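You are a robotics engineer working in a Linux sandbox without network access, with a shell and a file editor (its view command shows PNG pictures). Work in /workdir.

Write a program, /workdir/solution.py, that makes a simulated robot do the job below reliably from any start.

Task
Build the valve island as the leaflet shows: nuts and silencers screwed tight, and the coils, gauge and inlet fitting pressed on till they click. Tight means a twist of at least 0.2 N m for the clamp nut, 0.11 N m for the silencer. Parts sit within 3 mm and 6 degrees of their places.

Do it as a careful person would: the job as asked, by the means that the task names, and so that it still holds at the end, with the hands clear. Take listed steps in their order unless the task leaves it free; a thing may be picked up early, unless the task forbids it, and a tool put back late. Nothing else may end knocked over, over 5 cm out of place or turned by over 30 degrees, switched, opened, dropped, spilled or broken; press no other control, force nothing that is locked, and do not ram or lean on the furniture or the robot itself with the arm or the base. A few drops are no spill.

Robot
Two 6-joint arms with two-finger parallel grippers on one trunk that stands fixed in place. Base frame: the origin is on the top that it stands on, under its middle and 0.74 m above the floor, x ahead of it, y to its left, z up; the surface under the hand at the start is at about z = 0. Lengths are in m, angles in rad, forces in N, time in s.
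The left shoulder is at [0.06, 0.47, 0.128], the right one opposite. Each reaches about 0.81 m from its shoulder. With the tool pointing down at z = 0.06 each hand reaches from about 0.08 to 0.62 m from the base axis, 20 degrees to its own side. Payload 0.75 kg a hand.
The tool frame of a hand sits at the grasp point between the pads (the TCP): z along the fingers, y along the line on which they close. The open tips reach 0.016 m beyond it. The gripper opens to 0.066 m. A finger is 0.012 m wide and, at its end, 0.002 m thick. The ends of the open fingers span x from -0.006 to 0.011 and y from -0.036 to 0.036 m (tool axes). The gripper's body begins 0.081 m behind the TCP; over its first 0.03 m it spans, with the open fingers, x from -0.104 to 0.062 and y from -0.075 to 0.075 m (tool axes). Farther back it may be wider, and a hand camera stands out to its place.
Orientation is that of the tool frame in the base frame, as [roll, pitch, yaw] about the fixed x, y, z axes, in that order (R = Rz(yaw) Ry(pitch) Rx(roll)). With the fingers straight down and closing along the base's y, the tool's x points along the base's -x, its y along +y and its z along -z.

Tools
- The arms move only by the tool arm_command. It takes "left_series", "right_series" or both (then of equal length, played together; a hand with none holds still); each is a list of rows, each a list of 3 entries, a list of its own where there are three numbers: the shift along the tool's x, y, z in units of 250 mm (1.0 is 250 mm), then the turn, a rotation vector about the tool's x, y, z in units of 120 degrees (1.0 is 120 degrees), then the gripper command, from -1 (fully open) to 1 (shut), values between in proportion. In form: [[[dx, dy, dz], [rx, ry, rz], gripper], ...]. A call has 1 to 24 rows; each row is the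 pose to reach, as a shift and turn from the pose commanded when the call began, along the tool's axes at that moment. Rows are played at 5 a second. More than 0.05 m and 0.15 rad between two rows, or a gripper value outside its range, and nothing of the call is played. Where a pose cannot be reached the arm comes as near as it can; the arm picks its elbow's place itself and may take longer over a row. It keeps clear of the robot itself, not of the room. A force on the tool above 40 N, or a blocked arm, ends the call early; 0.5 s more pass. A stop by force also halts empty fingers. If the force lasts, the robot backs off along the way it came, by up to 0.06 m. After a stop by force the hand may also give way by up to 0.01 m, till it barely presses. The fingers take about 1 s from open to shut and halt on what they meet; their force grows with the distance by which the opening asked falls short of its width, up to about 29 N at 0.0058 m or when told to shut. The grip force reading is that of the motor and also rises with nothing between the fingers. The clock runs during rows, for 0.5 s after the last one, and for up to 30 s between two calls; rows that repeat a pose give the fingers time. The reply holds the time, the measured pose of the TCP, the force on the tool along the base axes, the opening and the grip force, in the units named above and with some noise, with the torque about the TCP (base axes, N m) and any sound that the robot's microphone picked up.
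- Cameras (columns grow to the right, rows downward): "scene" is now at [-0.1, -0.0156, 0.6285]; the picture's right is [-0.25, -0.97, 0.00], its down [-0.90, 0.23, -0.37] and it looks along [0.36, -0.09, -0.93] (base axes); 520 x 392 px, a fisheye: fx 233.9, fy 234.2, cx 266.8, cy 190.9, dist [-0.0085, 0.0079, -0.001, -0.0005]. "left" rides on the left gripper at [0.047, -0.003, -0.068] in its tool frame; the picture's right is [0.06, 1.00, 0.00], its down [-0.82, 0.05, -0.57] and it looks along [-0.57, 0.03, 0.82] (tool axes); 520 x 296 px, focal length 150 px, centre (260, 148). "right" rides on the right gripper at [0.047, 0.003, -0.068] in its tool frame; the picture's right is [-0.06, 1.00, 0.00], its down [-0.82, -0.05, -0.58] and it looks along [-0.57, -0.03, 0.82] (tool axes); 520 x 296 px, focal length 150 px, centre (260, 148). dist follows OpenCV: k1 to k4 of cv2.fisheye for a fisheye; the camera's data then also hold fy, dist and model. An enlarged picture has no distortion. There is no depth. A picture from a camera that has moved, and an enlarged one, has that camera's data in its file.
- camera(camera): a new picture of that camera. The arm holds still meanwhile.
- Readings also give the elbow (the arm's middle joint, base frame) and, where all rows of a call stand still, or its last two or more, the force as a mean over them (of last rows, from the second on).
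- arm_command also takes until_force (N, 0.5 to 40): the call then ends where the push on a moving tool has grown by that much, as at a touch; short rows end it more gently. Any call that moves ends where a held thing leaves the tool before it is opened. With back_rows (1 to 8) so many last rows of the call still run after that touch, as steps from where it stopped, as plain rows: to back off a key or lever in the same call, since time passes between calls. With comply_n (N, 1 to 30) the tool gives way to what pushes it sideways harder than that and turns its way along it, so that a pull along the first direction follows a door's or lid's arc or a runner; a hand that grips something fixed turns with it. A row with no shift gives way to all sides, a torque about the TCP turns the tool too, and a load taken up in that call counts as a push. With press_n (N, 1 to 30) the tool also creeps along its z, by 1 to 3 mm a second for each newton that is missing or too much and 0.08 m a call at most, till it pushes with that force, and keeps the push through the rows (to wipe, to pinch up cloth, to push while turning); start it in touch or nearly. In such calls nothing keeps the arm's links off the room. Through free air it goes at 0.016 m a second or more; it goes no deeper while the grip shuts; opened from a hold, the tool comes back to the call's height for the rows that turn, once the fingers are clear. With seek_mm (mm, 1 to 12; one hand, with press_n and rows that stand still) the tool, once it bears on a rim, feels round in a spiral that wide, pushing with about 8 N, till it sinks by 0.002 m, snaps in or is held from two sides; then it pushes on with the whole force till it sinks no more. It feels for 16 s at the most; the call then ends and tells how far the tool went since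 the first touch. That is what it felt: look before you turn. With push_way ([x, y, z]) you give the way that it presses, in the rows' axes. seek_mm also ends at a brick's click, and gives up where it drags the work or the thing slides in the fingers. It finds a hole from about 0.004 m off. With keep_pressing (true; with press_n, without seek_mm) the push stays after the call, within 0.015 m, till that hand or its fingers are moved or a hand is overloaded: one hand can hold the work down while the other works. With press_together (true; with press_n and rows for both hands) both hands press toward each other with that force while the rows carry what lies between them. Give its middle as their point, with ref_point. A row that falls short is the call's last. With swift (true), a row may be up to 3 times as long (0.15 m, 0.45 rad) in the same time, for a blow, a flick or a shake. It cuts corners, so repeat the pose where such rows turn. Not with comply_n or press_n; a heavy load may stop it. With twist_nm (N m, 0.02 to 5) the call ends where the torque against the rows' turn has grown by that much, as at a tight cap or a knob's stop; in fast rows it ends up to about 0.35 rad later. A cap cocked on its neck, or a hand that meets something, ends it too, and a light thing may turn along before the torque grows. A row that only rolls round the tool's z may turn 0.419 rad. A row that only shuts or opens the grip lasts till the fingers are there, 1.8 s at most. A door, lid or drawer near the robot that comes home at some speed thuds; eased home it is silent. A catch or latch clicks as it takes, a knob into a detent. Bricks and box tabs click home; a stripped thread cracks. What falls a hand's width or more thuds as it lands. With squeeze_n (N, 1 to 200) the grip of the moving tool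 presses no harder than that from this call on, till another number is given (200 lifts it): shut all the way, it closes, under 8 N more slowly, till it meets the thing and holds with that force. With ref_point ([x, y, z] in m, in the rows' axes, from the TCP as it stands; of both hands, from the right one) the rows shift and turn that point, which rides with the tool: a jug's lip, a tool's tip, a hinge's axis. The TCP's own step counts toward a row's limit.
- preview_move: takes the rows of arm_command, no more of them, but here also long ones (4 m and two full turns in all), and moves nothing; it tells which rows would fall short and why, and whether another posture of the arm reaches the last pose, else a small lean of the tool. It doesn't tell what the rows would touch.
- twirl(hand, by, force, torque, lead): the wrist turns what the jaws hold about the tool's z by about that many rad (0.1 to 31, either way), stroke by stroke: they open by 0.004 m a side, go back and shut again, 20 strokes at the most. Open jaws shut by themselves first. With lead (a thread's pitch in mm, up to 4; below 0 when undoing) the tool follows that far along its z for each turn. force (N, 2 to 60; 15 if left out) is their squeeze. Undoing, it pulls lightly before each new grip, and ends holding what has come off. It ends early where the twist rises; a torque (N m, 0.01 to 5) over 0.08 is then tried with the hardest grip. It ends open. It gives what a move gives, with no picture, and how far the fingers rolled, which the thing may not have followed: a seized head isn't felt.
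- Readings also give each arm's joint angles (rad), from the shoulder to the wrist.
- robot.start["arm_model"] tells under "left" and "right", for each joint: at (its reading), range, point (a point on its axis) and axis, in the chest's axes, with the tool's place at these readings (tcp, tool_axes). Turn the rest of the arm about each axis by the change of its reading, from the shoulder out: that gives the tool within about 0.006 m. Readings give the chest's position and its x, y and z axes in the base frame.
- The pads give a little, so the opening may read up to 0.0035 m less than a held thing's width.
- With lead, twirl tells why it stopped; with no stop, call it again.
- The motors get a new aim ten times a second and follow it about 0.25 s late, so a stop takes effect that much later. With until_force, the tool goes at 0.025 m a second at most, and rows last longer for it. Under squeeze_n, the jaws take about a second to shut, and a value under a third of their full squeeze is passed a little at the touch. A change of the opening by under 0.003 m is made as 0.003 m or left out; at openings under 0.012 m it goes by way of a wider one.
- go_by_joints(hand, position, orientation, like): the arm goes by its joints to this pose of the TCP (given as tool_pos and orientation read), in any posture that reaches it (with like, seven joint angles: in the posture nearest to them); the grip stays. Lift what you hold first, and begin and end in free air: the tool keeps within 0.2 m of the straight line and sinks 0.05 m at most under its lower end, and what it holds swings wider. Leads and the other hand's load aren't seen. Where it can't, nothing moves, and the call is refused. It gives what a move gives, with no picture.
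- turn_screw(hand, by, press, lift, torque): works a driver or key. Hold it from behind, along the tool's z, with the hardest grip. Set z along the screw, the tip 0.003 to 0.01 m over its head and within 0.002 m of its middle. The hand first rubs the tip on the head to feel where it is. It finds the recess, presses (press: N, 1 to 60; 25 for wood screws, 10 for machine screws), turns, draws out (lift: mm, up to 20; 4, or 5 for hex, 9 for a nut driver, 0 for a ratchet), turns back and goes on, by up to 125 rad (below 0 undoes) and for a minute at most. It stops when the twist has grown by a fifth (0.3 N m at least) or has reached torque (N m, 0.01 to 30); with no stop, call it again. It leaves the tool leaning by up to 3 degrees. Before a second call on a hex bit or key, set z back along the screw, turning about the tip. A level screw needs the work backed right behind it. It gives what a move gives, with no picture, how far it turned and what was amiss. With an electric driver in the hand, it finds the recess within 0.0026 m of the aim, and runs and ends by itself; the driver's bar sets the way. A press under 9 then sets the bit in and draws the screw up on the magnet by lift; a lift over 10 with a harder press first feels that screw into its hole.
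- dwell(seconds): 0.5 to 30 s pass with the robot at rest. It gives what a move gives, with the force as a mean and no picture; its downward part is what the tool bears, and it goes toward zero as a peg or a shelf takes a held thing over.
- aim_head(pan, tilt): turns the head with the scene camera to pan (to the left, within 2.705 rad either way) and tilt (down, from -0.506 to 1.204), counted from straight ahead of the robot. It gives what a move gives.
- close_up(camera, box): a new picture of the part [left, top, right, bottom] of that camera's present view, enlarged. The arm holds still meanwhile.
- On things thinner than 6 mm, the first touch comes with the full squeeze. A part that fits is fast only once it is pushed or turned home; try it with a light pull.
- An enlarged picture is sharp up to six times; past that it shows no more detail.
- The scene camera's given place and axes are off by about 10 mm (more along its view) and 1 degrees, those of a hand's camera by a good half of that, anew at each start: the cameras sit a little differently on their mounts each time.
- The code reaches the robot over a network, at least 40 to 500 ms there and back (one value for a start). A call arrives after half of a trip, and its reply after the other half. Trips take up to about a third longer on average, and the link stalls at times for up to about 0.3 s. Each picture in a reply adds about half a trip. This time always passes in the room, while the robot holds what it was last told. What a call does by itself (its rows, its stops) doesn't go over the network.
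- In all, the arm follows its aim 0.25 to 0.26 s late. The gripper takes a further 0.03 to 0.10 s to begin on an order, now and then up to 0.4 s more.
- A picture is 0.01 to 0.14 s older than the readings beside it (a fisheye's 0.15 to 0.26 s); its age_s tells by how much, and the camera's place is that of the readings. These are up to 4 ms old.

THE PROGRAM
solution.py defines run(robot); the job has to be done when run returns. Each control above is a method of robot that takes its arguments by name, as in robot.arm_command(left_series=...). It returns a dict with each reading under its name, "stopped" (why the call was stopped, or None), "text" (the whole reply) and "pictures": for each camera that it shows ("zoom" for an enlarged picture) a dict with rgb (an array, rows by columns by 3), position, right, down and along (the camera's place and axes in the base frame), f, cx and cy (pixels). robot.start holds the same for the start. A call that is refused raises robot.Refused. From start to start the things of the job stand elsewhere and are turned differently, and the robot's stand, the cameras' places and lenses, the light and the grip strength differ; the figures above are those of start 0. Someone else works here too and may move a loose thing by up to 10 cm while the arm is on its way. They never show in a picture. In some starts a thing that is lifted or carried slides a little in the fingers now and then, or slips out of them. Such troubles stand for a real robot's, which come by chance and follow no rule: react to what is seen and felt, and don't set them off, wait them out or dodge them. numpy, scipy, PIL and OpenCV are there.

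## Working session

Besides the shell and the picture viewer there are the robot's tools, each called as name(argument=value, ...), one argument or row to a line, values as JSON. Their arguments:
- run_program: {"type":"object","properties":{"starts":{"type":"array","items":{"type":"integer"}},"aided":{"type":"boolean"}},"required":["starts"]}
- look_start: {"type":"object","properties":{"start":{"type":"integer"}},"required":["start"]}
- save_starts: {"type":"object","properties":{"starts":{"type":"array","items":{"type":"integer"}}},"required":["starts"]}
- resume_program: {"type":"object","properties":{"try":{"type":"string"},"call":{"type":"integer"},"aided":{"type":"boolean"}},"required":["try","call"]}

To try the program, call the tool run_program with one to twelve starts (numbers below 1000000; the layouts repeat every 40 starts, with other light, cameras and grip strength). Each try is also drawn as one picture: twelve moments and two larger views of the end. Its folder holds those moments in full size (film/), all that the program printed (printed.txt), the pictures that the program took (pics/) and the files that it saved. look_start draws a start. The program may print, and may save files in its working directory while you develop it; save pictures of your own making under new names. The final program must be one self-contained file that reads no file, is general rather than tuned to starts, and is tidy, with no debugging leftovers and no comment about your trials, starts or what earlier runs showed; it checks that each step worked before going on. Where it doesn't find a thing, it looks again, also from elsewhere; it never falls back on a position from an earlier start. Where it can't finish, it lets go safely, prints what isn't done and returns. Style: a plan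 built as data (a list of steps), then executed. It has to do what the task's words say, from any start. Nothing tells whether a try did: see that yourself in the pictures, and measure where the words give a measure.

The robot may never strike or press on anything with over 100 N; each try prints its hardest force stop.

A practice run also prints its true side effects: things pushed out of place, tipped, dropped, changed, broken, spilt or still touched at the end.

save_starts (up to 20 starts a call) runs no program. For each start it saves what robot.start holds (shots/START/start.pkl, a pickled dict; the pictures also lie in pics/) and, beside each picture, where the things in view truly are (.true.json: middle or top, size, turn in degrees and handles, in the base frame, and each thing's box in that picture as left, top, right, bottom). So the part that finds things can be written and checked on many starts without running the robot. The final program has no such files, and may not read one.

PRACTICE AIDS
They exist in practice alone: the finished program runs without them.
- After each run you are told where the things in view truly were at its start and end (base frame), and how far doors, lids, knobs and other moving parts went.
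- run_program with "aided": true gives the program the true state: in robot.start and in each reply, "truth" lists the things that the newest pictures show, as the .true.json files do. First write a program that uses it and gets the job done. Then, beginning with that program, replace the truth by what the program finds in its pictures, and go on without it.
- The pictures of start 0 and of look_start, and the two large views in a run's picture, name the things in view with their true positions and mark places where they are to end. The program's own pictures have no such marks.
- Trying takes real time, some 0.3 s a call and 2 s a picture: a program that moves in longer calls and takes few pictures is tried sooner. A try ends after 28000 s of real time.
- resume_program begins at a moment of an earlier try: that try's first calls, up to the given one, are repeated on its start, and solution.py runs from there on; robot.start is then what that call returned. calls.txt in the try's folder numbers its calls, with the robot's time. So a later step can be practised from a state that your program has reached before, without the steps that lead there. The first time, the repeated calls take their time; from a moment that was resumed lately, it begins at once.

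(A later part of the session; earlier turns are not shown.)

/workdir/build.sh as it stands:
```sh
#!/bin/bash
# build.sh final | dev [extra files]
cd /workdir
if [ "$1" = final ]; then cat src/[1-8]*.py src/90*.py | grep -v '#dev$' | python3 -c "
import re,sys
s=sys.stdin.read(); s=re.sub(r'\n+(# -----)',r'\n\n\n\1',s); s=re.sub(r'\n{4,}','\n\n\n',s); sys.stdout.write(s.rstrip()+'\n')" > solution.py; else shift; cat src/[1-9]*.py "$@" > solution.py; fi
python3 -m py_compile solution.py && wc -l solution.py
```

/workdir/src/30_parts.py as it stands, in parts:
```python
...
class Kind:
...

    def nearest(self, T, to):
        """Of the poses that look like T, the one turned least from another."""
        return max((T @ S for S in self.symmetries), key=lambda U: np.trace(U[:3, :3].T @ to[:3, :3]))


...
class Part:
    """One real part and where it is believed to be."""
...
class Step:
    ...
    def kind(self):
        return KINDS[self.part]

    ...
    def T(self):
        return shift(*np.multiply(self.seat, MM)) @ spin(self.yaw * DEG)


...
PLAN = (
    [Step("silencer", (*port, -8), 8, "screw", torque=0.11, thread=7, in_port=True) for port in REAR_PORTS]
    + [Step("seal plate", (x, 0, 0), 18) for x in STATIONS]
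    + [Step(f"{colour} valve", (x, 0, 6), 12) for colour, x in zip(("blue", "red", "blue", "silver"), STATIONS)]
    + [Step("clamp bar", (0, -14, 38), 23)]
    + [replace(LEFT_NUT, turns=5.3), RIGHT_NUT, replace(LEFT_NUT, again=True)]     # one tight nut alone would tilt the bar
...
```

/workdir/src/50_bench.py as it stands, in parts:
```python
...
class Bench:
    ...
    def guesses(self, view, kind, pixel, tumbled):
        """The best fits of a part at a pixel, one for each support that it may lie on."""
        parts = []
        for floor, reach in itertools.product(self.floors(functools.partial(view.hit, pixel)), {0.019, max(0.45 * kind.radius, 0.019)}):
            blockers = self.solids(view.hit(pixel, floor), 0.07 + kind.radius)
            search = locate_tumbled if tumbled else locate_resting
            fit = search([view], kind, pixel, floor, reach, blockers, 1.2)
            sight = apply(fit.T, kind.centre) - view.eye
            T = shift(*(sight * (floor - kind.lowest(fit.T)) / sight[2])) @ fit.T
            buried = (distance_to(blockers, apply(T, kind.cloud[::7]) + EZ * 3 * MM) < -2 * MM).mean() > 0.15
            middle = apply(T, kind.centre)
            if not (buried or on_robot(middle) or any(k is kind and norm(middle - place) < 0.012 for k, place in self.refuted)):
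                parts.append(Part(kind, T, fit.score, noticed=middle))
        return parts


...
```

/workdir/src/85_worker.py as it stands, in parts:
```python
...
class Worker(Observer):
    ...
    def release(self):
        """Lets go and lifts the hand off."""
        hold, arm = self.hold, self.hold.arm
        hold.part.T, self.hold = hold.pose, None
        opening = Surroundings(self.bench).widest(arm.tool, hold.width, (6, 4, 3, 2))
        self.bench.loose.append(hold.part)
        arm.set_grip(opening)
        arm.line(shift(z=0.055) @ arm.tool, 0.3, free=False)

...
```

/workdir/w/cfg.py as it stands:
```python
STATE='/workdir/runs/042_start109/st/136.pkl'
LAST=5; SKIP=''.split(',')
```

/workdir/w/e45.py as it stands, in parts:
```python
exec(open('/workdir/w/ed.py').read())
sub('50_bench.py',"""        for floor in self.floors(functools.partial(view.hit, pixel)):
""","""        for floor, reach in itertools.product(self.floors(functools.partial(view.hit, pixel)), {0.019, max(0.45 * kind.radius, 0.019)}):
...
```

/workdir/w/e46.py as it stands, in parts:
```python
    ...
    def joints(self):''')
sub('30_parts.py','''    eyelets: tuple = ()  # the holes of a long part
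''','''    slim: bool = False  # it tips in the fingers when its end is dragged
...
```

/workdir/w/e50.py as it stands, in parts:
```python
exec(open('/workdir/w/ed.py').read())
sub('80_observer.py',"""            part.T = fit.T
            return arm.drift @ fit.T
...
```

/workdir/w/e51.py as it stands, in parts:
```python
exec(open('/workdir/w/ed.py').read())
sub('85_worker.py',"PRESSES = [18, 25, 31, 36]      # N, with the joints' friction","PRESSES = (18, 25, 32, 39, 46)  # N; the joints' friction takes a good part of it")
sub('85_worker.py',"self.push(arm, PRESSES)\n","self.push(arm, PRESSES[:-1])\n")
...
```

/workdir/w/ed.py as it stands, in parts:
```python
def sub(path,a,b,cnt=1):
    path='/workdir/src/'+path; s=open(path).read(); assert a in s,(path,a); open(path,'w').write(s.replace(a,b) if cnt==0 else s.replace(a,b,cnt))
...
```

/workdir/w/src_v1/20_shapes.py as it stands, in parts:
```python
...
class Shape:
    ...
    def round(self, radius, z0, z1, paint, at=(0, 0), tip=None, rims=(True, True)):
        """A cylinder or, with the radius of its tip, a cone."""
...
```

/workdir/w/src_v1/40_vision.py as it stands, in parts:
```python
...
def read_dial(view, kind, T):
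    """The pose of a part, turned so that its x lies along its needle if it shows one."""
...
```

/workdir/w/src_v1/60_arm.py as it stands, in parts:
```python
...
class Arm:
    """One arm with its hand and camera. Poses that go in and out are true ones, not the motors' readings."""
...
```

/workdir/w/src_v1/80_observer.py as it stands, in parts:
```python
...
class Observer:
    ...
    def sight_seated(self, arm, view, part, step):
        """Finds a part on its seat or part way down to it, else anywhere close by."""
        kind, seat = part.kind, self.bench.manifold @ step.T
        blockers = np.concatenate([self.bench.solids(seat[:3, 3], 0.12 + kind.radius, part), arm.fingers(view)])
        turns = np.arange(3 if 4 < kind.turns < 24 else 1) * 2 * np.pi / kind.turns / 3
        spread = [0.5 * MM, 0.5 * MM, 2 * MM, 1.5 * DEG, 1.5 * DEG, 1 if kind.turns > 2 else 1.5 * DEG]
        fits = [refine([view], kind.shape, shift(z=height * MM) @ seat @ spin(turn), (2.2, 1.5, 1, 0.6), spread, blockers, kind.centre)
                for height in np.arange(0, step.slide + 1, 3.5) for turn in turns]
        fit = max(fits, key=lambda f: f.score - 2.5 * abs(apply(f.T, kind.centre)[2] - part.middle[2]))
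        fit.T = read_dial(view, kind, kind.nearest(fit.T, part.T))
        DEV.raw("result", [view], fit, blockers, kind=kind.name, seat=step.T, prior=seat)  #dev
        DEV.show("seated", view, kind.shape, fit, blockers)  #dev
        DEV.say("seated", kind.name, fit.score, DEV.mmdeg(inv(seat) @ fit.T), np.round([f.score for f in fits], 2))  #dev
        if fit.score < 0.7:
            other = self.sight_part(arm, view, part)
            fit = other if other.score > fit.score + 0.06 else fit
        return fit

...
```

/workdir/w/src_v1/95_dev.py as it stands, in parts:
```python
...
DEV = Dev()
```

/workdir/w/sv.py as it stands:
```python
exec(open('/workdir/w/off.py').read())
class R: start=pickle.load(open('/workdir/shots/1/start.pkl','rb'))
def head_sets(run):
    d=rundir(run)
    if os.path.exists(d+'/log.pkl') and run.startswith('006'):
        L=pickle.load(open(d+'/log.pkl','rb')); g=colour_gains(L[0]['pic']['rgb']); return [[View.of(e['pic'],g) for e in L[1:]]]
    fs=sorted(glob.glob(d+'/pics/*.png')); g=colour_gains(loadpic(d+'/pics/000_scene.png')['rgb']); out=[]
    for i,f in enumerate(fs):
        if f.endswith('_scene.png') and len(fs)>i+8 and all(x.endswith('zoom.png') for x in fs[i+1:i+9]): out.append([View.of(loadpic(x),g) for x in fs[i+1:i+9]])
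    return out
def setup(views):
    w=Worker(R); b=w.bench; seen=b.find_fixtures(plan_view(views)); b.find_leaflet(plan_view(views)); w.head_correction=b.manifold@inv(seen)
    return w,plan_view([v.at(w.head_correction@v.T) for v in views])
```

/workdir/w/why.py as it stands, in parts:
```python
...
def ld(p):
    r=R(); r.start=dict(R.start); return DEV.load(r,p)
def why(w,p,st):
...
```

resume_program(
  try="042_start109",
  call=136,
  aided=true,
)

```text
start 109: the program ran to its end; ended at 410 s after 116 calls; force stops 1, the hardest at 51 N; side effects: none; picture: runs/043_start109/film.png
truly, at the start (base frame, m): clamp bar middle [0.372, 0.004, 0.005], turned -113.0 degrees; seal plate middle [0.23, 0.337, 0.017], turned -90.0 degrees; blue valve middle [0.317, 0.158, 0.028], turned 19.0 degrees; seal plate middle [0.23, 0.289, 0.017], turned -90.0 degrees; red valve middle [0.32, 0.311, 0.028], turned 57.0 degrees; seal plate middle [0.23, 0.241, 0.017], turned -90.0 degrees; blue valve middle [0.101, 0.057, 0.028], turned -149.0 degrees; seal plate middle [0.23, 0.193, 0.017], turned -90.0 degrees; silver valve middle [0.315, 0.407, 0.028], turned -123.0 degrees; solenoid coil middle [0.147, -0.089, 0.013], turned 158.0 degrees; solenoid coil middle [0.374, -0.415, 0.013], turned 178.0 degrees; solenoid coil middle [0.289, -0.311, 0.013], turned 5.0 degrees; solenoid coil middle [0.202, -0.553, 0.013], turned -32.0 degrees; clamp nut middle [0.384, -0.165, 0.008], turned -10.0 degrees; clamp nut middle [0.199, 0.012, 0.008], turned -155.0 degrees; silencer middle [0.442, -0.279, 0.009], turned -2.0 degrees
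truly, at the end (base frame, m): clamp bar middle [0.372, 0.004, 0.005], turned -113.0 degrees; seal plate middle [0.23, 0.337, 0.017], turned -90.0 degrees; blue valve middle [0.317, 0.158, 0.028], turned 19.0 degrees; seal plate middle [0.23, 0.289, 0.017], turned -90.0 degrees; red valve middle [0.32, 0.311, 0.028], turned 57.0 degrees; seal plate middle [0.23, 0.241, 0.017], turned -90.0 degrees; blue valve middle [0.101, 0.057, 0.028], turned -149.0 degrees; seal plate middle [0.25, -0.11, 0.035], turned -90.0 degrees; silver valve middle [0.315, 0.407, 0.028], turned -123.0 degrees; solenoid coil middle [0.147, -0.089, 0.013], turned 158.0 degrees; solenoid coil middle [0.374, -0.415, 0.013], turned 178.0 degrees; solenoid coil middle [0.289, -0.311, 0.013], turned 5.0 degrees; solenoid coil middle [0.202, -0.553, 0.013], turned -32.0 degrees; clamp nut middle [0.384, -0.165, 0.008], turned -10.0 degrees; clamp nut middle [0.199, 0.012, 0.008], turned -155.0 degrees; silencer middle [0.268, 0.088, 0.048], turned 64.0 degrees
seal plate: the right arm was stopped: stopped in row 4 (right hand): the force on the tool passed its limit at 51 N (the readings are from after the stop); the commanded pose is now the measured one
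seal plate: the seal plate is not where it was
```

```bash
cd /workdir && grep -E " 74[34]\.[0-9] s" runs/042_start109/calls.txt; head -2 runs/042_start109/calls.txt
```

```text
416 743.9 s arm_command
417 743.9 s close_up
418 744.5 s preview_move
419 744.6 s preview_move
1 3.4 s arm_command
2 6.2 s arm_command
```

resume_program(
  try="042_start109",
  call=417,
  aided=true,
)

```text
start 109: the program ran to its end; ended at 911 s after 105 calls; force stops 0; side effects: none; picture: runs/044_start109/film.png
truly, at the start (base frame, m): clamp bar middle [0.372, 0.004, 0.005], turned -113.0 degrees; seal plate middle [0.23, 0.337, 0.017], turned -90.0 degrees; blue valve middle [0.317, 0.158, 0.028], turned 19.0 degrees; seal plate middle [0.23, 0.289, 0.017], turned -90.0 degrees; red valve middle [0.32, 0.311, 0.028], turned 57.0 degrees; seal plate middle [0.23, 0.241, 0.017], turned -90.0 degrees; blue valve middle [0.101, 0.057, 0.028], turned -149.0 degrees; seal plate middle [0.23, 0.193, 0.017], turned -90.0 degrees; silver valve middle [0.315, 0.407, 0.028], turned -123.0 degrees; solenoid coil middle [0.147, -0.089, 0.013], turned 158.0 degrees; solenoid coil middle [0.374, -0.415, 0.013], turned 178.0 degrees; solenoid coil middle [0.289, -0.311, 0.013], turned 5.0 degrees; solenoid coil middle [0.202, -0.553, 0.013], turned -32.0 degrees; clamp nut middle [0.384, -0.165, 0.008], turned -10.0 degrees; clamp nut middle [0.199, 0.012, 0.008], turned -155.0 degrees; silencer middle [0.442, -0.279, 0.009], turned -2.0 degrees
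truly, at the end (base frame, m): clamp bar middle [0.372, 0.004, 0.005], turned -113.0 degrees; seal plate middle [0.25, 0.01, 0.035], turned -90.0 degrees; blue valve middle [0.317, 0.158, 0.028], turned 19.0 degrees; seal plate middle [0.124, -0.152, 0.003], turned 90.0 degrees; red valve middle [0.32, 0.311, 0.028], turned 57.0 degrees; seal plate middle [0.25, -0.03, 0.035], turned -90.0 degrees; blue valve middle [0.101, 0.057, 0.028], turned -149.0 degrees; seal plate middle [0.25, -0.07, 0.035], turned 90.0 degrees; silver valve middle [0.315, 0.407, 0.028], turned -123.0 degrees; solenoid coil middle [0.147, -0.089, 0.013], turned 158.0 degrees; solenoid coil middle [0.374, -0.415, 0.013], turned 178.0 degrees; solenoid coil middle [0.289, -0.311, 0.013], turned 5.0 degrees; solenoid coil middle [0.202, -0.553, 0.013], turned -32.0 degrees; clamp nut middle [0.384, -0.165, 0.008], turned -10.0 degrees; clamp nut middle [0.199, 0.012, 0.008], turned -155.0 degrees; silencer middle [0.268, 0.088, 0.048], turned 64.0 degrees
seal plate: no hand could take the seal plate where it lay
seal plate: no hand could take the seal plate where it lay
seal plate: no hand could take the seal plate where it lay
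seal plate: no hand could take the seal plate where it lay
seal plate: no hand could take the seal plate where it lay
seal plate: no hand could take the seal plate where it lay
seal plate: no hand could take the seal plate where it lay
seal plate: no hand could take the seal plate where it lay
not done: seal plate
```

```bash
cd /workdir && cut -c1-230 runs/044_start109/log.txt | grep -vE "lowered|island|settled|off " | head -24; ls runs/044_start109/dbg | head -20
```

```text
[136 0s] STEP 5 seal plate
[138 0s] drag seal plate -6.53 ('right', array([ 128.71, -176.68,   40.97,  127.28, -127.28,   -0.  ]), np.float64(6.0), array([ 0., 40.,  0.]))
[143 759s] part seal plate 0.77 [ 0.45 -0.48 -0.58] low -0.25
[150 773s] dragged [ -0.25  33.55 -24.25] [ -3.6 -23.   22.9] 4.7 False
[151 775s] SETBACK no hand could take the seal plate where it lay
[154 777s] drag seal plate -6.21 ('right', array([ 129.16, -184.04,   40.69, -118.03, -118.03,  -17.84]), np.float64(6.0), array([ 0., 40.,  0.]))
[158 788s] part seal plate 0.81 [-0.44 10.63 -9.18] low -0.02
[158 788s] SETBACK no hand could take the seal plate where it lay
[159 790s] drag seal plate 2.58 ('right', array([ 131.21, -170.23,   17.92,    0.  ,  180.  ,    0.  ]), np.float64(32.05355347136195), array([-28.28,  28.28,   0.  ]))
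[161 796s] part seal plate 0.86 [-0.31 -0.48 -0.78] low -0.56
[169 808s] dragged [-27.29  29.98   0.81] [0.  1.7 0.9] 35.1 True
[170 810s] SETBACK no hand could take the seal plate where it lay
[171 812s] drag seal plate 2.37 ('right', array([ 103.61, -140.72,   17.92,    0.  ,  180.  ,    0.  ]), np.float64(32.066165375343836), array([ 38.64, -10.35,   0.  ]))
[173 815s] part seal plate 0.87 [ 0.74 -0.2  -0.85] low -0.5
[174 815s] neighbours 1 0.84 143.04 [-0.49  0.06 -0.94] [ 0.02 -0.16  0.32]
[182 827s] dragged [36.84 -9.43  2.99] [0.3 2.3 0.9] 35.1 True
[183 829s] SETBACK no hand could take the seal plate where it lay
[184 831s] drag seal plate 2.53 ('right', array([ 141.68, -150.42,   17.92,    0.  ,  180.  ,    0.  ]), np.float64(32.08791478401787), array([ 10.35, -38.64,   0.  ]))
[186 834s] part seal plate 0.87 [-0.58  2.16 -0.59] low -0.34
[187 834s] neighbours 1 0.9 200.95 [-1.7   0.04 -0.3 ] [0.23 0.54 0.06]
[195 846s] dragged [  9.86 -39.29   2.77] [ 0.1  3.  -1.2] 35.1 True
[196 848s] SETBACK no hand could take the seal plate where it lay
[197 850s] drag seal plate 2.42 ('right', array([ 152.66, -187.59,   17.92,    0.  ,  180.  ,    0.  ]), np.float64(32.123662760447665), array([-20.  ,  34.64,   0.  ]))
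[199 852s] part seal plate 0.83 [-1.96  0.71 -0.93] low -0.38
0143_000_seal_plate.jpg
0158_001_seal_plate.jpg
0161_002_seal_plate.jpg
0173_003_seal_plate.jpg
0174_004_near.jpg
0186_005_seal_plate.jpg
0187_006_near.jpg
0199_007_seal_plate.jpg
0212_008_seal_plate.jpg
0223_009_seal_plate.jpg
```

```bash
cd /workdir && ls runs/044_start109/st; cat > w/rr2.py <<'E'
__name__='x'
exec(open('/workdir/w/why.py').read())
w=ld(glob.glob('/workdir/runs/044_start109/st/*.pkl')[0]); DEV.say=lambda *a:None
Arm.may_descend=lambda *a:True
b=w.bench
print([(p.kind.name,(p.middle*1e3).round()) for p in b.loose], b.strays)
p=next(p for p in b.loose if p.kind.name=='seal plate'); why(w,p,PLAN[5])
E
python3 w/rr2.py
```

```text
235.pkl
[('blue valve', array([321., 157.,  28.])), ('clamp bar', array([375.,   3.,   7.])), ('coil', array([149., -88.,  13.])), ('coil', array([ 374., -412.,   13.])), ('blue valve', array([104.,  56.,  28.])), ('coil', array([ 289., -308.,   13.])), ('red valve', array([326., 311.,  28.])), ('coil', array([ 201., -543.,   13.])), ('clamp nut', array([ 387., -165.,    8.])), ('clamp nut', array([202.,  11.,   8.])), ('silver valve', array([321., 407.,  28.])), ('gauge', array([ 332., -271.,   16.])), ('inlet fitting', array([ 392., -259.,    7.])), ('seal plate', array([ 124., -152.,    4.]))] []
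seal plate [ 124.06 -151.89    6.59 -126.73  127.14   -0.32] mid [ 124.09 -151.88    3.59] score 0.49 reachable [ 0 59]
  right ok own/fingers/body [np.int64(59), np.int64(59), np.int64(45)] all 45
[[ 69.6  26.9  85.   15.5 165.    0.5]
 [ 66.5  27.2  68.6  15.5 165.    0.6]
 [ 64.3  29.4  84.9  15.5 165.    0.6]]
   no hand can bring the seal plate to its place
```

```bash
cd /workdir && python3 - <<'E'
exec(open('/workdir/w/ed.py').read())
sub('30_parts.py','''    def nearest(self, T, to):''','''    def face_up(self, T):
        """The same pose, told the right way up where the part is alike on both faces."""
        return T @ self.symmetries[self.turns] if self.flips and T[2, 2] < 0 else T

    def nearest(self, T, to):''')
sub('80_observer.py','fit.T = read_dial(view, kind, kind.nearest(fit.T, part.T))','fit.T = read_dial(view, kind, kind.face_up(kind.nearest(fit.T, part.T)))',0)
sub('50_bench.py','Part(kind, T, fit.score, noticed=middle)','Part(kind, kind.face_up(T), fit.score, noticed=middle)')
sub('85_worker.py','hold.part.T, self.hold = hold.pose, None','hold.part.T, self.hold = hold.part.kind.face_up(hold.pose), None')
E
grep -n "face_up" src/*; echo "STATE=None; LAST=17; SKIP=['silencer']; DROP=0.45" > w/cfg.py; ./build.sh dev w/cfg.py w/res.py
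```

```text
src/30_parts.py:135:    def face_up(self, T):
src/50_bench.py:241:                parts.append(Part(kind, kind.face_up(T), fit.score, noticed=middle))
src/80_observer.py:212:        fit.T = read_dial(view, kind, kind.face_up(kind.nearest(fit.T, part.T)))
src/80_observer.py:256:        fit.T = read_dial(view, kind, kind.face_up(kind.nearest(fit.T, part.T)))
src/85_worker.py:595:        hold.part.T, self.hold = hold.part.kind.face_up(hold.pose), None
3046 solution.py
```

run_program(
  starts=[109,110,116,117,118,119],
  aided=true,
)

```text
start 109: the program ran to its end; ended at 1483 s after 1486 calls; force stops 0; side effects: none; picture: runs/045_start109/film.png
truly, at the start (base frame, m): clamp bar middle [0.372, 0.004, 0.005], turned -113.0 degrees; seal plate middle [0.23, 0.337, 0.017], turned -90.0 degrees; blue valve middle [0.317, 0.158, 0.028], turned 19.0 degrees; seal plate middle [0.23, 0.289, 0.017], turned -90.0 degrees; red valve middle [0.32, 0.311, 0.028], turned 57.0 degrees; seal plate middle [0.23, 0.241, 0.017], turned -90.0 degrees; blue valve middle [0.101, 0.057, 0.028], turned -149.0 degrees; seal plate middle [0.23, 0.193, 0.017], turned -90.0 degrees; silver valve middle [0.315, 0.407, 0.028], turned -123.0 degrees; solenoid coil middle [0.147, -0.089, 0.013], turned 158.0 degrees; solenoid coil middle [0.374, -0.415, 0.013], turned 178.0 degrees; solenoid coil middle [0.289, -0.311, 0.013], turned 5.0 degrees; solenoid coil middle [0.202, -0.553, 0.013], turned -32.0 degrees; clamp nut middle [0.384, -0.165, 0.008], turned -10.0 degrees; clamp nut middle [0.199, 0.012, 0.008], turned -155.0 degrees; silencer middle [0.442, -0.279, 0.009], turned -2.0 degrees
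truly, at the end (base frame, m): clamp bar middle [0.236, -0.051, 0.075], turned -90.0 degrees; blue valve middle [0.25, 0.01, 0.065], turned -90.0 degrees; seal plate middle [0.25, 0.01, 0.035], turned -90.0 degrees; red valve middle [0.25, -0.03, 0.065], turned -90.0 degrees; seal plate middle [0.25, -0.03, 0.035], turned -90.0 degrees; blue valve middle [0.25, -0.07, 0.065], turned -90.0 degrees; seal plate middle [0.25, -0.11, 0.035], turned 90.0 degrees; silver valve middle [0.25, -0.11, 0.065], turned -90.0 degrees; solenoid coil middle [0.265, 0.01, 0.083], turned 89.0 degrees; solenoid coil middle [0.265, -0.07, 0.083], turned -90.0 degrees; solenoid coil middle [0.265, -0.03, 0.083], turned 89.0 degrees; solenoid coil middle [0.265, -0.11, 0.083], turned 90.0 degrees; clamp nut middle [0.236, -0.142, 0.087], turned -150.0 degrees; clamp nut middle [0.236, 0.042, 0.087], turned -45.0 degrees; silencer middle [0.442, -0.279, 0.009], turned -2.0 degrees; silencer middle [0.132, -0.307, 0.009], turned -154.0 degrees
seal plate: test drop
the seal plate is not where it was
red valve: test drop
the red valve is not where it was
blue valve: test drop
the blue valve is not where it was
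silver valve: test drop
the left arm cannot reach there
clamp nut: test drop
the clamp nut is not where it was
coil: test drop
the coil is not where it was
coil: test drop
the coil is not where it was

start 110: the program ran to its end; ended at 2446 s after 2523 calls; force stops 0; side effects: none; picture: runs/045_start110/film.png
truly, at the start (base frame, m): clamp bar middle [0.227, 0.045, 0.005], turned 90.0 degrees; seal plate middle [0.28, 0.287, 0.017], turned -90.0 degrees; blue valve middle [0.398, 0.343, 0.028], turned 107.0 degrees; seal plate middle [0.28, 0.239, 0.017], turned -90.0 degrees; red valve middle [0.466, 0.256, 0.028], turned -43.0 degrees; seal plate middle [0.28, 0.191, 0.017], turned -90.0 degrees; blue valve middle [0.477, 0.096, 0.028], turned 66.0 degrees; seal plate middle [0.28, 0.143, 0.017], turned -90.0 degrees; silver valve middle [0.438, 0.15, 0.028], turned 87.0 degrees; solenoid coil middle [0.245, -0.105, 0.013], turned 45.0 degrees; solenoid coil middle [0.423, -0.136, 0.013], turned -105.0 degrees; solenoid coil middle [0.409, -0.219, 0.013], turned -178.0 degrees; solenoid coil middle [0.487, -0.418, 0.013], turned -9.0 degrees; clamp nut middle [0.394, 0.218, 0.008], turned 57.0 degrees; clamp nut middle [0.43, 0.028, 0.008], turned -179.0 degrees; silencer middle [0.365, -0.162, 0.009], turned 87.0 degrees
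truly, at the end (base frame, m): clamp bar middle [0.286, -0.1, 0.075], turned -90.0 degrees; blue valve middle [0.3, -0.04, 0.066], turned -90.0 degrees; seal plate middle [0.3, -0.16, 0.035], turned -90.0 degrees; red valve middle [0.3, -0.08, 0.065], turned -89.0 degrees; blue valve middle [0.3, -0.12, 0.065], turned -91.0 degrees; silver valve middle [0.3, -0.16, 0.065], turned -90.0 degrees; solenoid coil middle [0.315, -0.04, 0.083], turned 89.0 degrees; solenoid coil middle [0.315, -0.08, 0.083], turned 90.0 degrees; solenoid coil middle [0.315, -0.12, 0.083], turned -180.0 degrees; solenoid coil middle [0.315, -0.161, 0.083], turned 89.0 degrees; clamp nut middle [0.286, -0.008, 0.088], turned 69.0 degrees; clamp nut middle [0.286, -0.192, 0.087], turned 63.0 degrees; silencer middle [0.365, -0.162, 0.009], turned 87.0 degrees; silencer middle [0.427, -0.457, 0.009], turned 112.0 degrees; inlet fitting middle [0.256, -0.56, 0.007], turned 132.0 degrees; pressure gauge middle [0.383, -0.586, 0.018], turned 161.0 degrees
seal plate: the fingers did not close on the seal plate
seal plate: the seal plate is not where it was
seal plate: test drop
the seal plate is not where it was
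red valve: test drop
the left arm cannot reach there
the red valve is not where it was
red valve: the manifold is not seen well enough
red valve: the red valve is not where it was
silver valve: test drop
the left arm cannot reach there
the silver valve is not where it was
clamp bar: test drop
clamp nut: the thread of the clamp nut has not caught
clamp nut: the thread of the clamp nut has not caught
the clamp nut has slipped out of the fingers
clamp nut: the clamp nut has slipped out of the fingers
coil: test drop
the coil is not where it was
coil: test drop

start 116: the program ran to its end; ended at 1778 s after 2113 calls; force stops 0; side effects: none; picture: runs/045_start116/film.png
truly, at the start (base frame, m): clamp bar middle [0.166, 0.005, 0.005], turned -73.0 degrees; seal plate middle [0.28, 0.287, 0.017], turned -90.0 degrees; blue valve middle [0.127, 0.313, 0.028], turned -11.0 degrees; seal plate middle [0.28, 0.239, 0.017], turned -90.0 degrees; red valve middle [0.418, 0.025, 0.028], turned 99.0 degrees; seal plate middle [0.28, 0.191, 0.017], turned -90.0 degrees; blue valve middle [0.138, 0.184, 0.028], turned 124.0 degrees; seal plate middle [0.28, 0.143, 0.017], turned -90.0 degrees; silver valve middle [0.505, 0.135, 0.028], turned -59.0 degrees; solenoid coil middle [0.226, -0.523, 0.013], turned 153.0 degrees; solenoid coil middle [0.518, -0.456, 0.013], turned -30.0 degrees; solenoid coil middle [0.143, -0.179, 0.013], turned -45.0 degrees; solenoid coil middle [0.51, -0.224, 0.013], turned 9.0 degrees; clamp nut middle [0.377, -0.316, 0.008], turned -17.0 degrees; clamp nut middle [0.379, -0.206, 0.008], turned -25.0 degrees; silencer middle [0.232, -0.165, 0.009], turned 110.0 degrees
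truly, at the end (base frame, m): clamp bar middle [0.286, -0.101, 0.075], turned -90.0 degrees; seal plate middle [0.3, -0.04, 0.035], turned -91.0 degrees; blue valve middle [0.3, -0.04, 0.065], turned -91.0 degrees; seal plate middle [0.3, -0.08, 0.035], turned -90.0 degrees; red valve middle [0.3, -0.08, 0.065], turned -90.0 degrees; seal plate middle [0.3, -0.12, 0.035], turned -90.0 degrees; blue valve middle [0.3, -0.12, 0.065], turned -90.0 degrees; seal plate middle [0.3, -0.16, 0.035], turned -90.0 degrees; silver valve middle [0.3, -0.16, 0.065], turned -90.0 degrees; solenoid coil middle [0.315, -0.16, 0.083], turned 0.0 degrees; solenoid coil middle [0.315, -0.12, 0.083], turned 179.0 degrees; solenoid coil middle [0.315, -0.04, 0.083], turned -1.0 degrees; solenoid coil middle [0.315, -0.08, 0.083], turned -1.0 degrees; clamp nut middle [0.286, -0.192, 0.087], turned -5.0 degrees; clamp nut middle [0.286, -0.008, 0.087], turned 161.0 degrees; silencer middle [0.232, -0.165, 0.009], turned 110.0 degrees
red valve: test drop
the red valve is not where it was
blue valve: test drop
the blue valve is not where it was
silver valve: test drop
the silver valve is not where it was
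clamp bar: test drop
the clamp bar is not where it was
clamp nut: test drop
the clamp nut is not where it was
coil: test drop
the coil is not where it was
coil: test drop
the coil is not where it was
coil: test drop
coil: the coil is not where it was

start 117: the program ran to its end; ended at 2737 s after 3449 calls; force stops 0; side effects: none; picture: runs/045_start117/film.png
truly, at the start (base frame, m): clamp bar middle [0.376, -0.243, 0.005], turned 90.0 degrees; seal plate middle [0.23, 0.237, 0.017], turned -90.0 degrees; blue valve middle [0.108, 0.271, 0.028], turned -122.0 degrees; seal plate middle [0.23, 0.189, 0.017], turned -90.0 degrees; red valve middle [0.387, -0.094, 0.028], turned -91.0 degrees; seal plate middle [0.23, 0.141, 0.017], turned -90.0 degrees; blue valve middle [0.505, 0.169, 0.028], turned -149.0 degrees; seal plate middle [0.23, 0.093, 0.017], turned -90.0 degrees; silver valve middle [0.358, 0.227, 0.028], turned -38.0 degrees; solenoid coil middle [0.153, -0.015, 0.013], turned -109.0 degrees; solenoid coil middle [0.155, -0.555, 0.013], turned -55.0 degrees; solenoid coil middle [0.334, -0.359, 0.013], turned 0.0 degrees; solenoid coil middle [0.408, -0.47, 0.013], turned 59.0 degrees; clamp nut middle [0.313, -0.209, 0.008], turned -9.0 degrees; clamp nut middle [0.179, -0.27, 0.008], turned -154.0 degrees; silencer middle [0.189, -0.199, 0.009], turned 13.0 degrees
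truly, at the end (base frame, m): clamp bar middle [0.236, -0.15, 0.075], turned 90.0 degrees; seal plate middle [0.25, -0.09, 0.035], turned -90.0 degrees; blue valve middle [0.25, -0.09, 0.065], turned -90.0 degrees; seal plate middle [0.25, -0.21, 0.035], turned -91.0 degrees; red valve middle [0.25, -0.13, 0.065], turned -91.0 degrees; blue valve middle [0.25, -0.17, 0.065], turned -89.0 degrees; silver valve middle [0.25, -0.21, 0.065], turned -90.0 degrees; solenoid coil middle [0.265, -0.09, 0.083], turned 0.0 degrees; solenoid coil middle [0.155, -0.555, 0.013], turned -55.0 degrees; solenoid coil middle [0.265, -0.17, 0.083], turned -90.0 degrees; solenoid coil middle [0.265, -0.21, 0.083], turned 179.0 degrees; clamp nut middle [0.236, -0.058, 0.087], turned -30.0 degrees; clamp nut middle [0.236, -0.242, 0.087], turned 127.0 degrees; silencer middle [0.189, -0.199, 0.009], turned 13.0 degrees; silencer middle [0.428, -0.174, 0.009], turned -112.0 degrees; inlet fitting middle [0.375, -0.546, 0.007], turned -138.0 degrees
seal plate: the left arm was stopped: stopped in row 21 (left hand): the held thing left the tool; the commanded pose is now the measured one
the seal plate is not where it was
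seal plate: test drop
the seal plate is not where it was
seal plate: no hand could take the seal plate where it lay
seal plate: no hand could take the seal plate where it lay
blue valve: test drop
the blue valve is not where it was
clamp bar: test drop
the clamp bar is not where it was
clamp nut: test drop
the clamp nut is not where it was
coil: test drop
coil: the right arm was stopped: stopped in row 12 (right hand): the held thing left the tool; the commanded pose is now the measured one
the coil is not where it was
not done: coil

start 118: the program ran to its end; ended at 4850 s after 2545 calls; force stops 0; side effects: valve nut on the floor; picture: runs/045_start118/film.png
truly, at the start (base frame, m): clamp bar middle [0.305, -0.046, 0.005], turned 87.0 degrees; seal plate middle [0.23, 0.387, 0.017], turned -90.0 degrees; blue valve middle [0.33, 0.228, 0.028], turned 97.0 degrees; seal plate middle [0.23, 0.339, 0.017], turned -90.0 degrees; red valve middle [0.417, 0.067, 0.028], turned -97.0 degrees; seal plate middle [0.23, 0.291, 0.017], turned -90.0 degrees; blue valve middle [0.285, 0.45, 0.028], turned 117.0 degrees; seal plate middle [0.23, 0.243, 0.017], turned -90.0 degrees; silver valve middle [0.35, 0.142, 0.028], turned 94.0 degrees; solenoid coil middle [0.127, -0.235, 0.013], turned -12.0 degrees; solenoid coil middle [0.309, -0.219, 0.013], turned -54.0 degrees; solenoid coil middle [0.517, -0.269, 0.013], turned 160.0 degrees; solenoid coil middle [0.197, -0.129, 0.013], turned 44.0 degrees; clamp nut middle [0.434, -0.26, 0.008], turned 53.0 degrees; clamp nut middle [0.437, -0.141, 0.008], turned -93.0 degrees; silencer middle [0.156, 0.079, 0.009], turned 126.0 degrees
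truly, at the end (base frame, m): clamp bar middle [0.235, 0.0, 0.081], turned 90.0 degrees; seal plate middle [0.25, 0.06, 0.035], turned -90.0 degrees; blue valve middle [0.25, -0.02, 0.066], turned -90.0 degrees; seal plate middle [0.25, -0.06, 0.035], turned -90.0 degrees; red valve middle [0.25, 0.021, 0.066], turned -90.0 degrees; blue valve middle [0.25, 0.06, 0.065], turned -90.0 degrees; silver valve middle [0.25, -0.06, 0.066], turned -90.0 degrees; solenoid coil middle [0.265, -0.019, 0.083], turned 0.0 degrees; solenoid coil middle [0.265, 0.021, 0.083], turned 0.0 degrees; solenoid coil middle [0.265, -0.06, 0.083], turned -180.0 degrees; solenoid coil middle [0.265, 0.06, 0.083], turned -180.0 degrees; clamp nut middle [0.236, 0.092, 0.086], turned 171.0 degrees; silencer middle [0.156, 0.079, 0.009], turned 126.0 degrees; silencer middle [0.392, -0.046, 0.009], turned 22.0 degrees; inlet fitting middle [0.369, -0.341, 0.007], turned 161.0 degrees; pressure gauge middle [0.451, -0.06, 0.018], turned 120.0 degrees
seal plate: test drop
the seal plate is not where it was
seal plate: no hand could take the seal plate where it lay
seal plate: no hand could take the seal plate where it lay
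seal plate: the seal plate is not where it was
seal plate: test drop
the seal plate is not where it was
red valve: test drop
the red valve is not where it was
clamp bar: no hand could take the clamp bar where it lay
clamp bar: no hand can bring the clamp bar to its place
clamp bar: no hand could take the clamp bar where it lay
clamp nut: test drop
the clamp nut is not where it was
clamp nut: no clamp nut is to be found
clamp nut: no clamp nut is to be found
clamp nut: no clamp nut is to be found
clamp nut: no clamp nut is to be found
clamp nut: no clamp nut is to be found
clamp nut: no clamp nut is to be found
clamp nut: no clamp nut is to be found
clamp nut: no clamp nut is to be found
not done: clamp nut
coil: test drop
the coil is not where it was

start 119: the program ran to its end; ended at 1790 s after 1404 calls; force stops 0; side effects: none; picture: runs/045_start119/film.png
truly, at the start (base frame, m): clamp bar middle [0.368, 0.031, 0.005], turned -77.0 degrees; seal plate middle [0.28, 0.387, 0.017], turned -90.0 degrees; blue valve middle [0.482, 0.153, 0.028], turned 128.0 degrees; seal plate middle [0.28, 0.339, 0.017], turned -90.0 degrees; red valve middle [0.404, 0.335, 0.028], turned 14.0 degrees; seal plate middle [0.28, 0.291, 0.017], turned -90.0 degrees; blue valve middle [0.131, 0.343, 0.028], turned 39.0 degrees; seal plate middle [0.28, 0.243, 0.017], turned -90.0 degrees; silver valve middle [0.324, 0.488, 0.028], turned -22.0 degrees; solenoid coil middle [0.417, -0.334, 0.013], turned 176.0 degrees; solenoid coil middle [0.34, -0.213, 0.013], turned 102.0 degrees; solenoid coil middle [0.431, -0.26, 0.013], turned -152.0 degrees; solenoid coil middle [0.223, -0.426, 0.013], turned -172.0 degrees; clamp nut middle [0.199, -0.206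, 0.008], turned 38.0 degrees; clamp nut middle [0.201, 0.077, 0.008], turned 85.0 degrees; silencer middle [0.49, -0.306, 0.009], turned -174.0 degrees
truly, at the end (base frame, m): clamp bar middle [0.287, -0.001, 0.075], turned -90.0 degrees; seal plate middle [0.3, 0.06, 0.035], turned -90.0 degrees; blue valve middle [0.3, -0.02, 0.065], turned -90.0 degrees; red valve middle [0.3, 0.02, 0.065], turned -90.0 degrees; blue valve middle [0.3, 0.06, 0.065], turned -90.0 degrees; seal plate middle [0.3, -0.06, 0.035], turned 90.0 degrees; silver valve middle [0.3, -0.06, 0.065], turned -90.0 degrees; solenoid coil middle [0.315, -0.02, 0.083], turned -91.0 degrees; solenoid coil middle [0.315, 0.06, 0.083], turned 91.0 degrees; solenoid coil middle [0.315, 0.02, 0.083], turned -179.0 degrees; solenoid coil middle [0.315, -0.06, 0.083], turned -89.0 degrees; clamp nut middle [0.286, -0.092, 0.087], turned -13.0 degrees; clamp nut middle [0.286, 0.092, 0.087], turned -147.0 degrees; silencer middle [0.49, -0.306, 0.009], turned -174.0 degrees; silencer middle [0.526, -0.155, 0.009], turned 20.0 degrees; inlet fitting middle [0.529, -0.074, 0.007], turned 32.0 degrees
seal plate: test drop
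red valve: test drop
the red valve is not where it was
clamp bar: no hand could take the clamp bar where it lay
clamp nut: test drop
the clamp nut is not where it was
clamp nut: the fingers did not close on the clamp nut
clamp nut: the clamp nut is not where it was
coil: test drop
the coil is not where it was
coil: test drop
the right arm cannot reach there
```

```bash
cd /workdir; ls runs | tail -20; cat w/cfg.py; cat build.sh; wc -l src/*
```

```text
041_start106
041_start107
041_start108
041_start109
041_start110
041_start111
041_start112
041_start113
041_start114
041_start115
042_start109
043_start109
044_start109
045_start109
045_start110
045_start116
045_start117
045_start118
045_start119
999
STATE=None; LAST=17; SKIP=['silencer']; DROP=0.45
#!/bin/bash
# build.sh final | dev [extra files]
cd /workdir
if [ "$1" = final ]; then cat src/[1-8]*.py src/90*.py | grep -v '#dev$' | python3 -c "
import re,sys
s=sys.stdin.read(); s=re.sub(r'\n+(# -----)',r'\n\n\n\1',s); s=re.sub(r'\n{4,}','\n\n\n',s); sys.stdout.write(s.rstrip()+'\n')" > solution.py; else shift; cat src/[1-9]*.py "$@" > solution.py; fi
python3 -m py_compile solution.py && wc -l solution.py
   126 src/10_geometry.py
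   243 src/20_shapes.py
   235 src/30_parts.py
   384 src/40_vision.py
   287 src/50_bench.py
   332 src/60_arm.py
   380 src/70_planning.py
   318 src/80_observer.py
   612 src/85_worker.py
    15 src/90_run.py
    52 src/95_dev.py
  2984 total
```

```bash
cd /workdir; ls runs/045_start117; grep -n -i "coil" runs/045_start117/log.txt | head -80; cat runs/045_start117/printed.txt | tail -30
```

```text
calls.pkl
calls.txt
dbg
film
film.png
log.txt
pics
printed.txt
raw.pkl
solution.py
st
525:[1378 1555s] STEP 14 coil
526:[1378 1555s] hop coil right cost 0.24 legs 1 slant 0.0 checked 5 [158.22 -16.94   0.25   1.06   0.53  71.75] -> [ 270.62  -90.75   70.06   -0.     -0.   -179.71]
527:[1381 1564s] part coil 0.86 [-0.23  2.23  0.2 ] low 0.31
528:[1381 1564s] hop coil right cost 0.23 legs 1 slant 0.0 checked 2 [158.07 -14.8    0.14   0.51   0.45  70.5 ] -> [ 270.62  -90.75   70.06   -0.     -0.   -179.71]
558:[1417 1618s] seated coil 0.85 [ -0.1    0.02   0.27   0.11  -0.2  -89.94] [0.85 0.85 0.64 0.55 0.38 0.36 0.33]
559:[1417 1618s] RESULT coil [-0.15  0.03  0.27 -0.06 -0.2   0.06] TRUE [265 -90  83] y0 t0
561:[1417 1618s] STEP 15 coil
562:[1417 1618s] hop coil right cost 0.13 legs 1 slant 0.0 checked 2 [ 340.29 -355.69    0.18    0.19   -0.75   90.65] -> [ 270.83 -130.75   70.06   -0.     -0.   -179.71]
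563:[1419 1624s] part coil 0.9 [-1.18 -3.49  0.21] low 0.21
564:[1419 1624s] hop coil right cost 0.11 legs 1 slant 0.0 checked 2 [ 338.87 -359.26    0.18    0.74    0.32   90.83] -> [ 270.83 -130.75   70.06   -0.     -0.   -179.71]
568:[1424 1636s] DROPPED coil [-16.65  16.45  85.27]
571:[1430 1644s] seated coil 0.28 [ -0.05  -0.14   0.1   -0.25  -1.05 -82.58] [0.28 0.27 0.26 0.22 0.18 0.18 0.17]
572:[1430 1644s] part coil 0.83 [  0.94 -19.01 -48.2 ] low 70.92
573:[1463 1644s] hop coil left cost 12.72 legs 2 slant 45.0 checked 158 [ 272.27 -164.94   82.11    1.42  125.89  126.94] -> [110.  50.  -0.   0.   0. -30.]
575:[1467 1668s] seated coil 0.21 [  0.41   0.47  -0.53  -2.26  -0.14 -90.56] [0.21 0.21 0.21 0.23 0.22 0.14 0.19]
576:[1467 1668s] part coil 0.57 [ 0.24 -0.29 -2.82] low 67.94
577:[1485 1668s] hop coil left cost 13.07 legs 2 slant 45.0 checked 57 [ 272.58 -165.23   79.13    1.52  125.43  128.12] -> [110.  50.  -0.   0.   0. -30.]
586:[1501 1716s] hop coil right cost 0.1 legs 1 slant 0.0 checked 2 [110.  50.  -0.   0.   0. -30.] -> [ 270.83 -130.75   70.06    0.      0.      0.29]
587:[1508 1733s] part coil 0.86 [ 1.56 -1.33  0.62] low 0.56
588:[1927 1733s] hop coil left cost 36.86 legs 4 slant 180.0 checked 2471 [111.59  48.77  25.86 173.81 -45.13  -0.05] -> [150.   80.   25.8   0.  180.    0. ]
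589:[1932 1885s] part coil 0.84 [-0.32 -0.35 -0.88] low -0.93
590:[2258 1885s] hop coil left cost 34.37 legs 4 slant 180.0 checked 2007 [111.28  48.5   25.9  173.39 -45.23   0.01] -> [150.   80.   25.8   0.  180.    0. ]
600:[2414 2021s] hop coil left cost 25.07 legs 3 slant 135.0 checked 974 [150.   80.   25.8   0.  180.    0. ] -> [ 101.17  -93.55   11.15  110.4    29.58 -110.4 ]
601:[2417 2076s] part coil 0.7 [-0.49 -0.33 -2.13] low -2.4
602:[2519 2076s] hop coil left cost 24.57 legs 3 slant 135.0 checked 667 [149.08  79.84  26.05   0.91 178.09  -1.13] -> [ 101.17  -93.55   11.15  110.4    29.58 -110.4 ]
611:[2560 2144s] hop coil right cost 12.16 legs 2 slant 45.0 checked 91 [ 101.17  -93.55   11.15  110.4    29.58 -110.4 ] -> [150. -80.  -0.   0.   0.  30.]
612:[2565 2167s] part coil 0.95 [-1.98  0.39  0.84] low 0.72
613:[2589 2167s] hop coil right cost 12.31 legs 2 slant 45.0 checked 77 [  99.33  -93.4    11.3   111.27   28.15 -110.73] -> [150. -80.  -0.   0.   0.  30.]
618:[2598 2197s] carry_on the coil is not where it was
620:[2731 2206s] hop coil left cost 21.32 legs 3 slant 90.0 checked 465 [149.   156.6   11.4  -67.59  70.94  68.7 ] -> [148.83  23.55  11.15 -23.51  87.75  23.51]
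621:[2734 2257s] part coil 0.89 [0.13 0.01 0.73] low 0.86
623:[2856 2257s] hop coil left cost 21.25 legs 3 slant 90.0 checked 465 [148.99 156.61  11.15 -67.27  70.06  67.71] -> [148.83  23.55  11.15 -23.51  87.75  23.51]
632:[2890 2320s] hop coil left cost 12.23 legs 2 slant 45.0 checked 83 [148.83  23.55  11.15 -23.51  87.75  23.51] -> [ 110.   50.   -0.   -0.   -0. -120.]
633:[2893 2336s] part coil 0.65 [-0.28 -2.56  0.17] low -2.86
634:[2947 2336s] hop coil right cost 19.18 legs 2 slant 45.0 checked 224 [170.83  33.7   12.26  15.63 -81.16  30.52] -> [ 150.  -80.   -0.   -0.   -0. -150.]
635:[2952 2368s] part coil 0.88 [-0.01  1.72 -2.4 ] low 0.07
636:[2989 2368s] hop coil right cost 16.61 legs 2 slant 45.0 checked 138 [171.04  35.33  11.29  21.34 -86.3   23.35] -> [ 150.  -80.   -0.   -0.   -0. -150.]
645:[3004 2413s] hop coil right cost 0.14 legs 1 slant 0.0 checked 3 [ 150.  -80.   -0.   -0.   -0. -150.] -> [ 270.83 -130.75   70.06    0.      0.    -89.71]
646:[3007 2421s] part coil 0.88 [0.86 2.73 0.57] low 0.49
647:[3155 2421s] hop coil right cost 27.43 legs 3 slant 135.0 checked 1075 [150.98 -77.19  25.88 173.58  47.    -0.96] -> [ 101.17  -93.55   11.15  110.4    29.58 -110.4 ]
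648:[3158 2477s] part coil 0.74 [0.02 0.15 3.17] low 3.24
649:[3295 2477s] hop coil right cost 25.44 legs 3 slant 135.0 checked 843 [150.85 -77.09  25.82 173.6   47.08   0.16] -> [ 161.17   73.55   11.15 -110.4    29.58  110.4 ]
658:[3310 2549s] FAILED 15 coil
660:[3312 2556s] STEP 16 coil
661:[3345 2556s] hop coil left cost 12.46 legs 2 slant 45.0 checked 126 [ 161.17   73.55   11.15 -110.4    29.58  110.4 ] -> [ 160.   30.   -0.   -0.   -0. -150.]
662:[3348 2573s] part coil 0.97 [-1.71  1.5   0.33] low 0.13
663:[3365 2573s] hop coil left cost 12.27 legs 2 slant 45.0 checked 58 [ 159.41   74.96   11.16 -109.18   29.67  110.84] -> [ 160.   30.   -0.   -0.   -0. -150.]
672:[3380 2607s] hop coil right cost 0.14 legs 1 slant 0.0 checked 2 [ 160.   30.   -0.   -0.   -0. -150.] -> [ 271.03 -170.75   70.06   -0.     -0.   -179.71]
673:[3386 2623s] part coil 0.86 [ 0.35 -0.18  1.05] low 0.93
674:[3386 2623s] hop coil right cost 0.15 legs 1 slant 0.0 checked 2 [ 160.36   29.71    0.12   -0.06   -0.65 -150.24] -> [ 271.03 -170.75   70.06   -0.     -0.   -179.71]
699:[3412 2671s] seated coil 0.83 [ -0.04   0.2    1.62  -0.07  -0.36 -90.84] [0.83 0.83 0.68 0.53 0.38 0.33 0.29]
700:[3412 2671s] RESULT coil [-0.08  0.26  1.62 -0.27 -0.19 -0.84] TRUE [ 265 -170   83] y-90 t0
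702:[3412 2671s] STEP 17 coil
703:[3412 2671s] hop coil right cost 0.15 legs 1 slant 0.0 checked 2 [ 414.16 -463.11    0.17   -0.44   -0.58   59.51] -> [ 271.24 -210.74   70.06   -0.     -0.   -179.71]
704:[3415 2679s] part coil 0.93 [-0.57 -7.12  0.18] low 0.22
705:[3415 2679s] hop coil right cost 0.14 legs 1 slant 0.0 checked 2 [ 413.38 -470.1     0.14    0.56   -0.01   59.51] -> [ 271.24 -210.74   70.06   -0.     -0.   -179.71]
729:[3442 2730s] seated coil 0.84 [ -0.22   0.09   0.37   0.4    0.09 -91.34] [0.84 0.84 0.59 0.52 0.38 0.34 0.37]
730:[3442 2730s] RESULT coil [-0.27  0.02  0.37  0.31 -0.2  -1.34] TRUE [ 265 -210   83] y179 t0
733:[3449 2734s] VERDICT silencer:?; silencer:?; coil:?; gauge:?; inlet fitting:?
seal plate: the left arm was stopped: stopped in row 21 (left hand): the held thing left the tool; the commanded pose is now the measured one
the seal plate is not where it was
seal plate: test drop
the seal plate is not where it was
seal plate: no hand could take the seal plate where it lay
seal plate: no hand could take the seal plate where it lay
blue valve: test drop
the blue valve is not where it was
clamp bar: test drop
the clamp bar is not where it was
clamp nut: test drop
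the clamp nut is not where it was
coil: test drop
coil: the right arm was stopped: stopped in row 12 (right hand): the held thing left the tool; the commanded pose is now the measured one
the coil is not where it was
not done: coil
```

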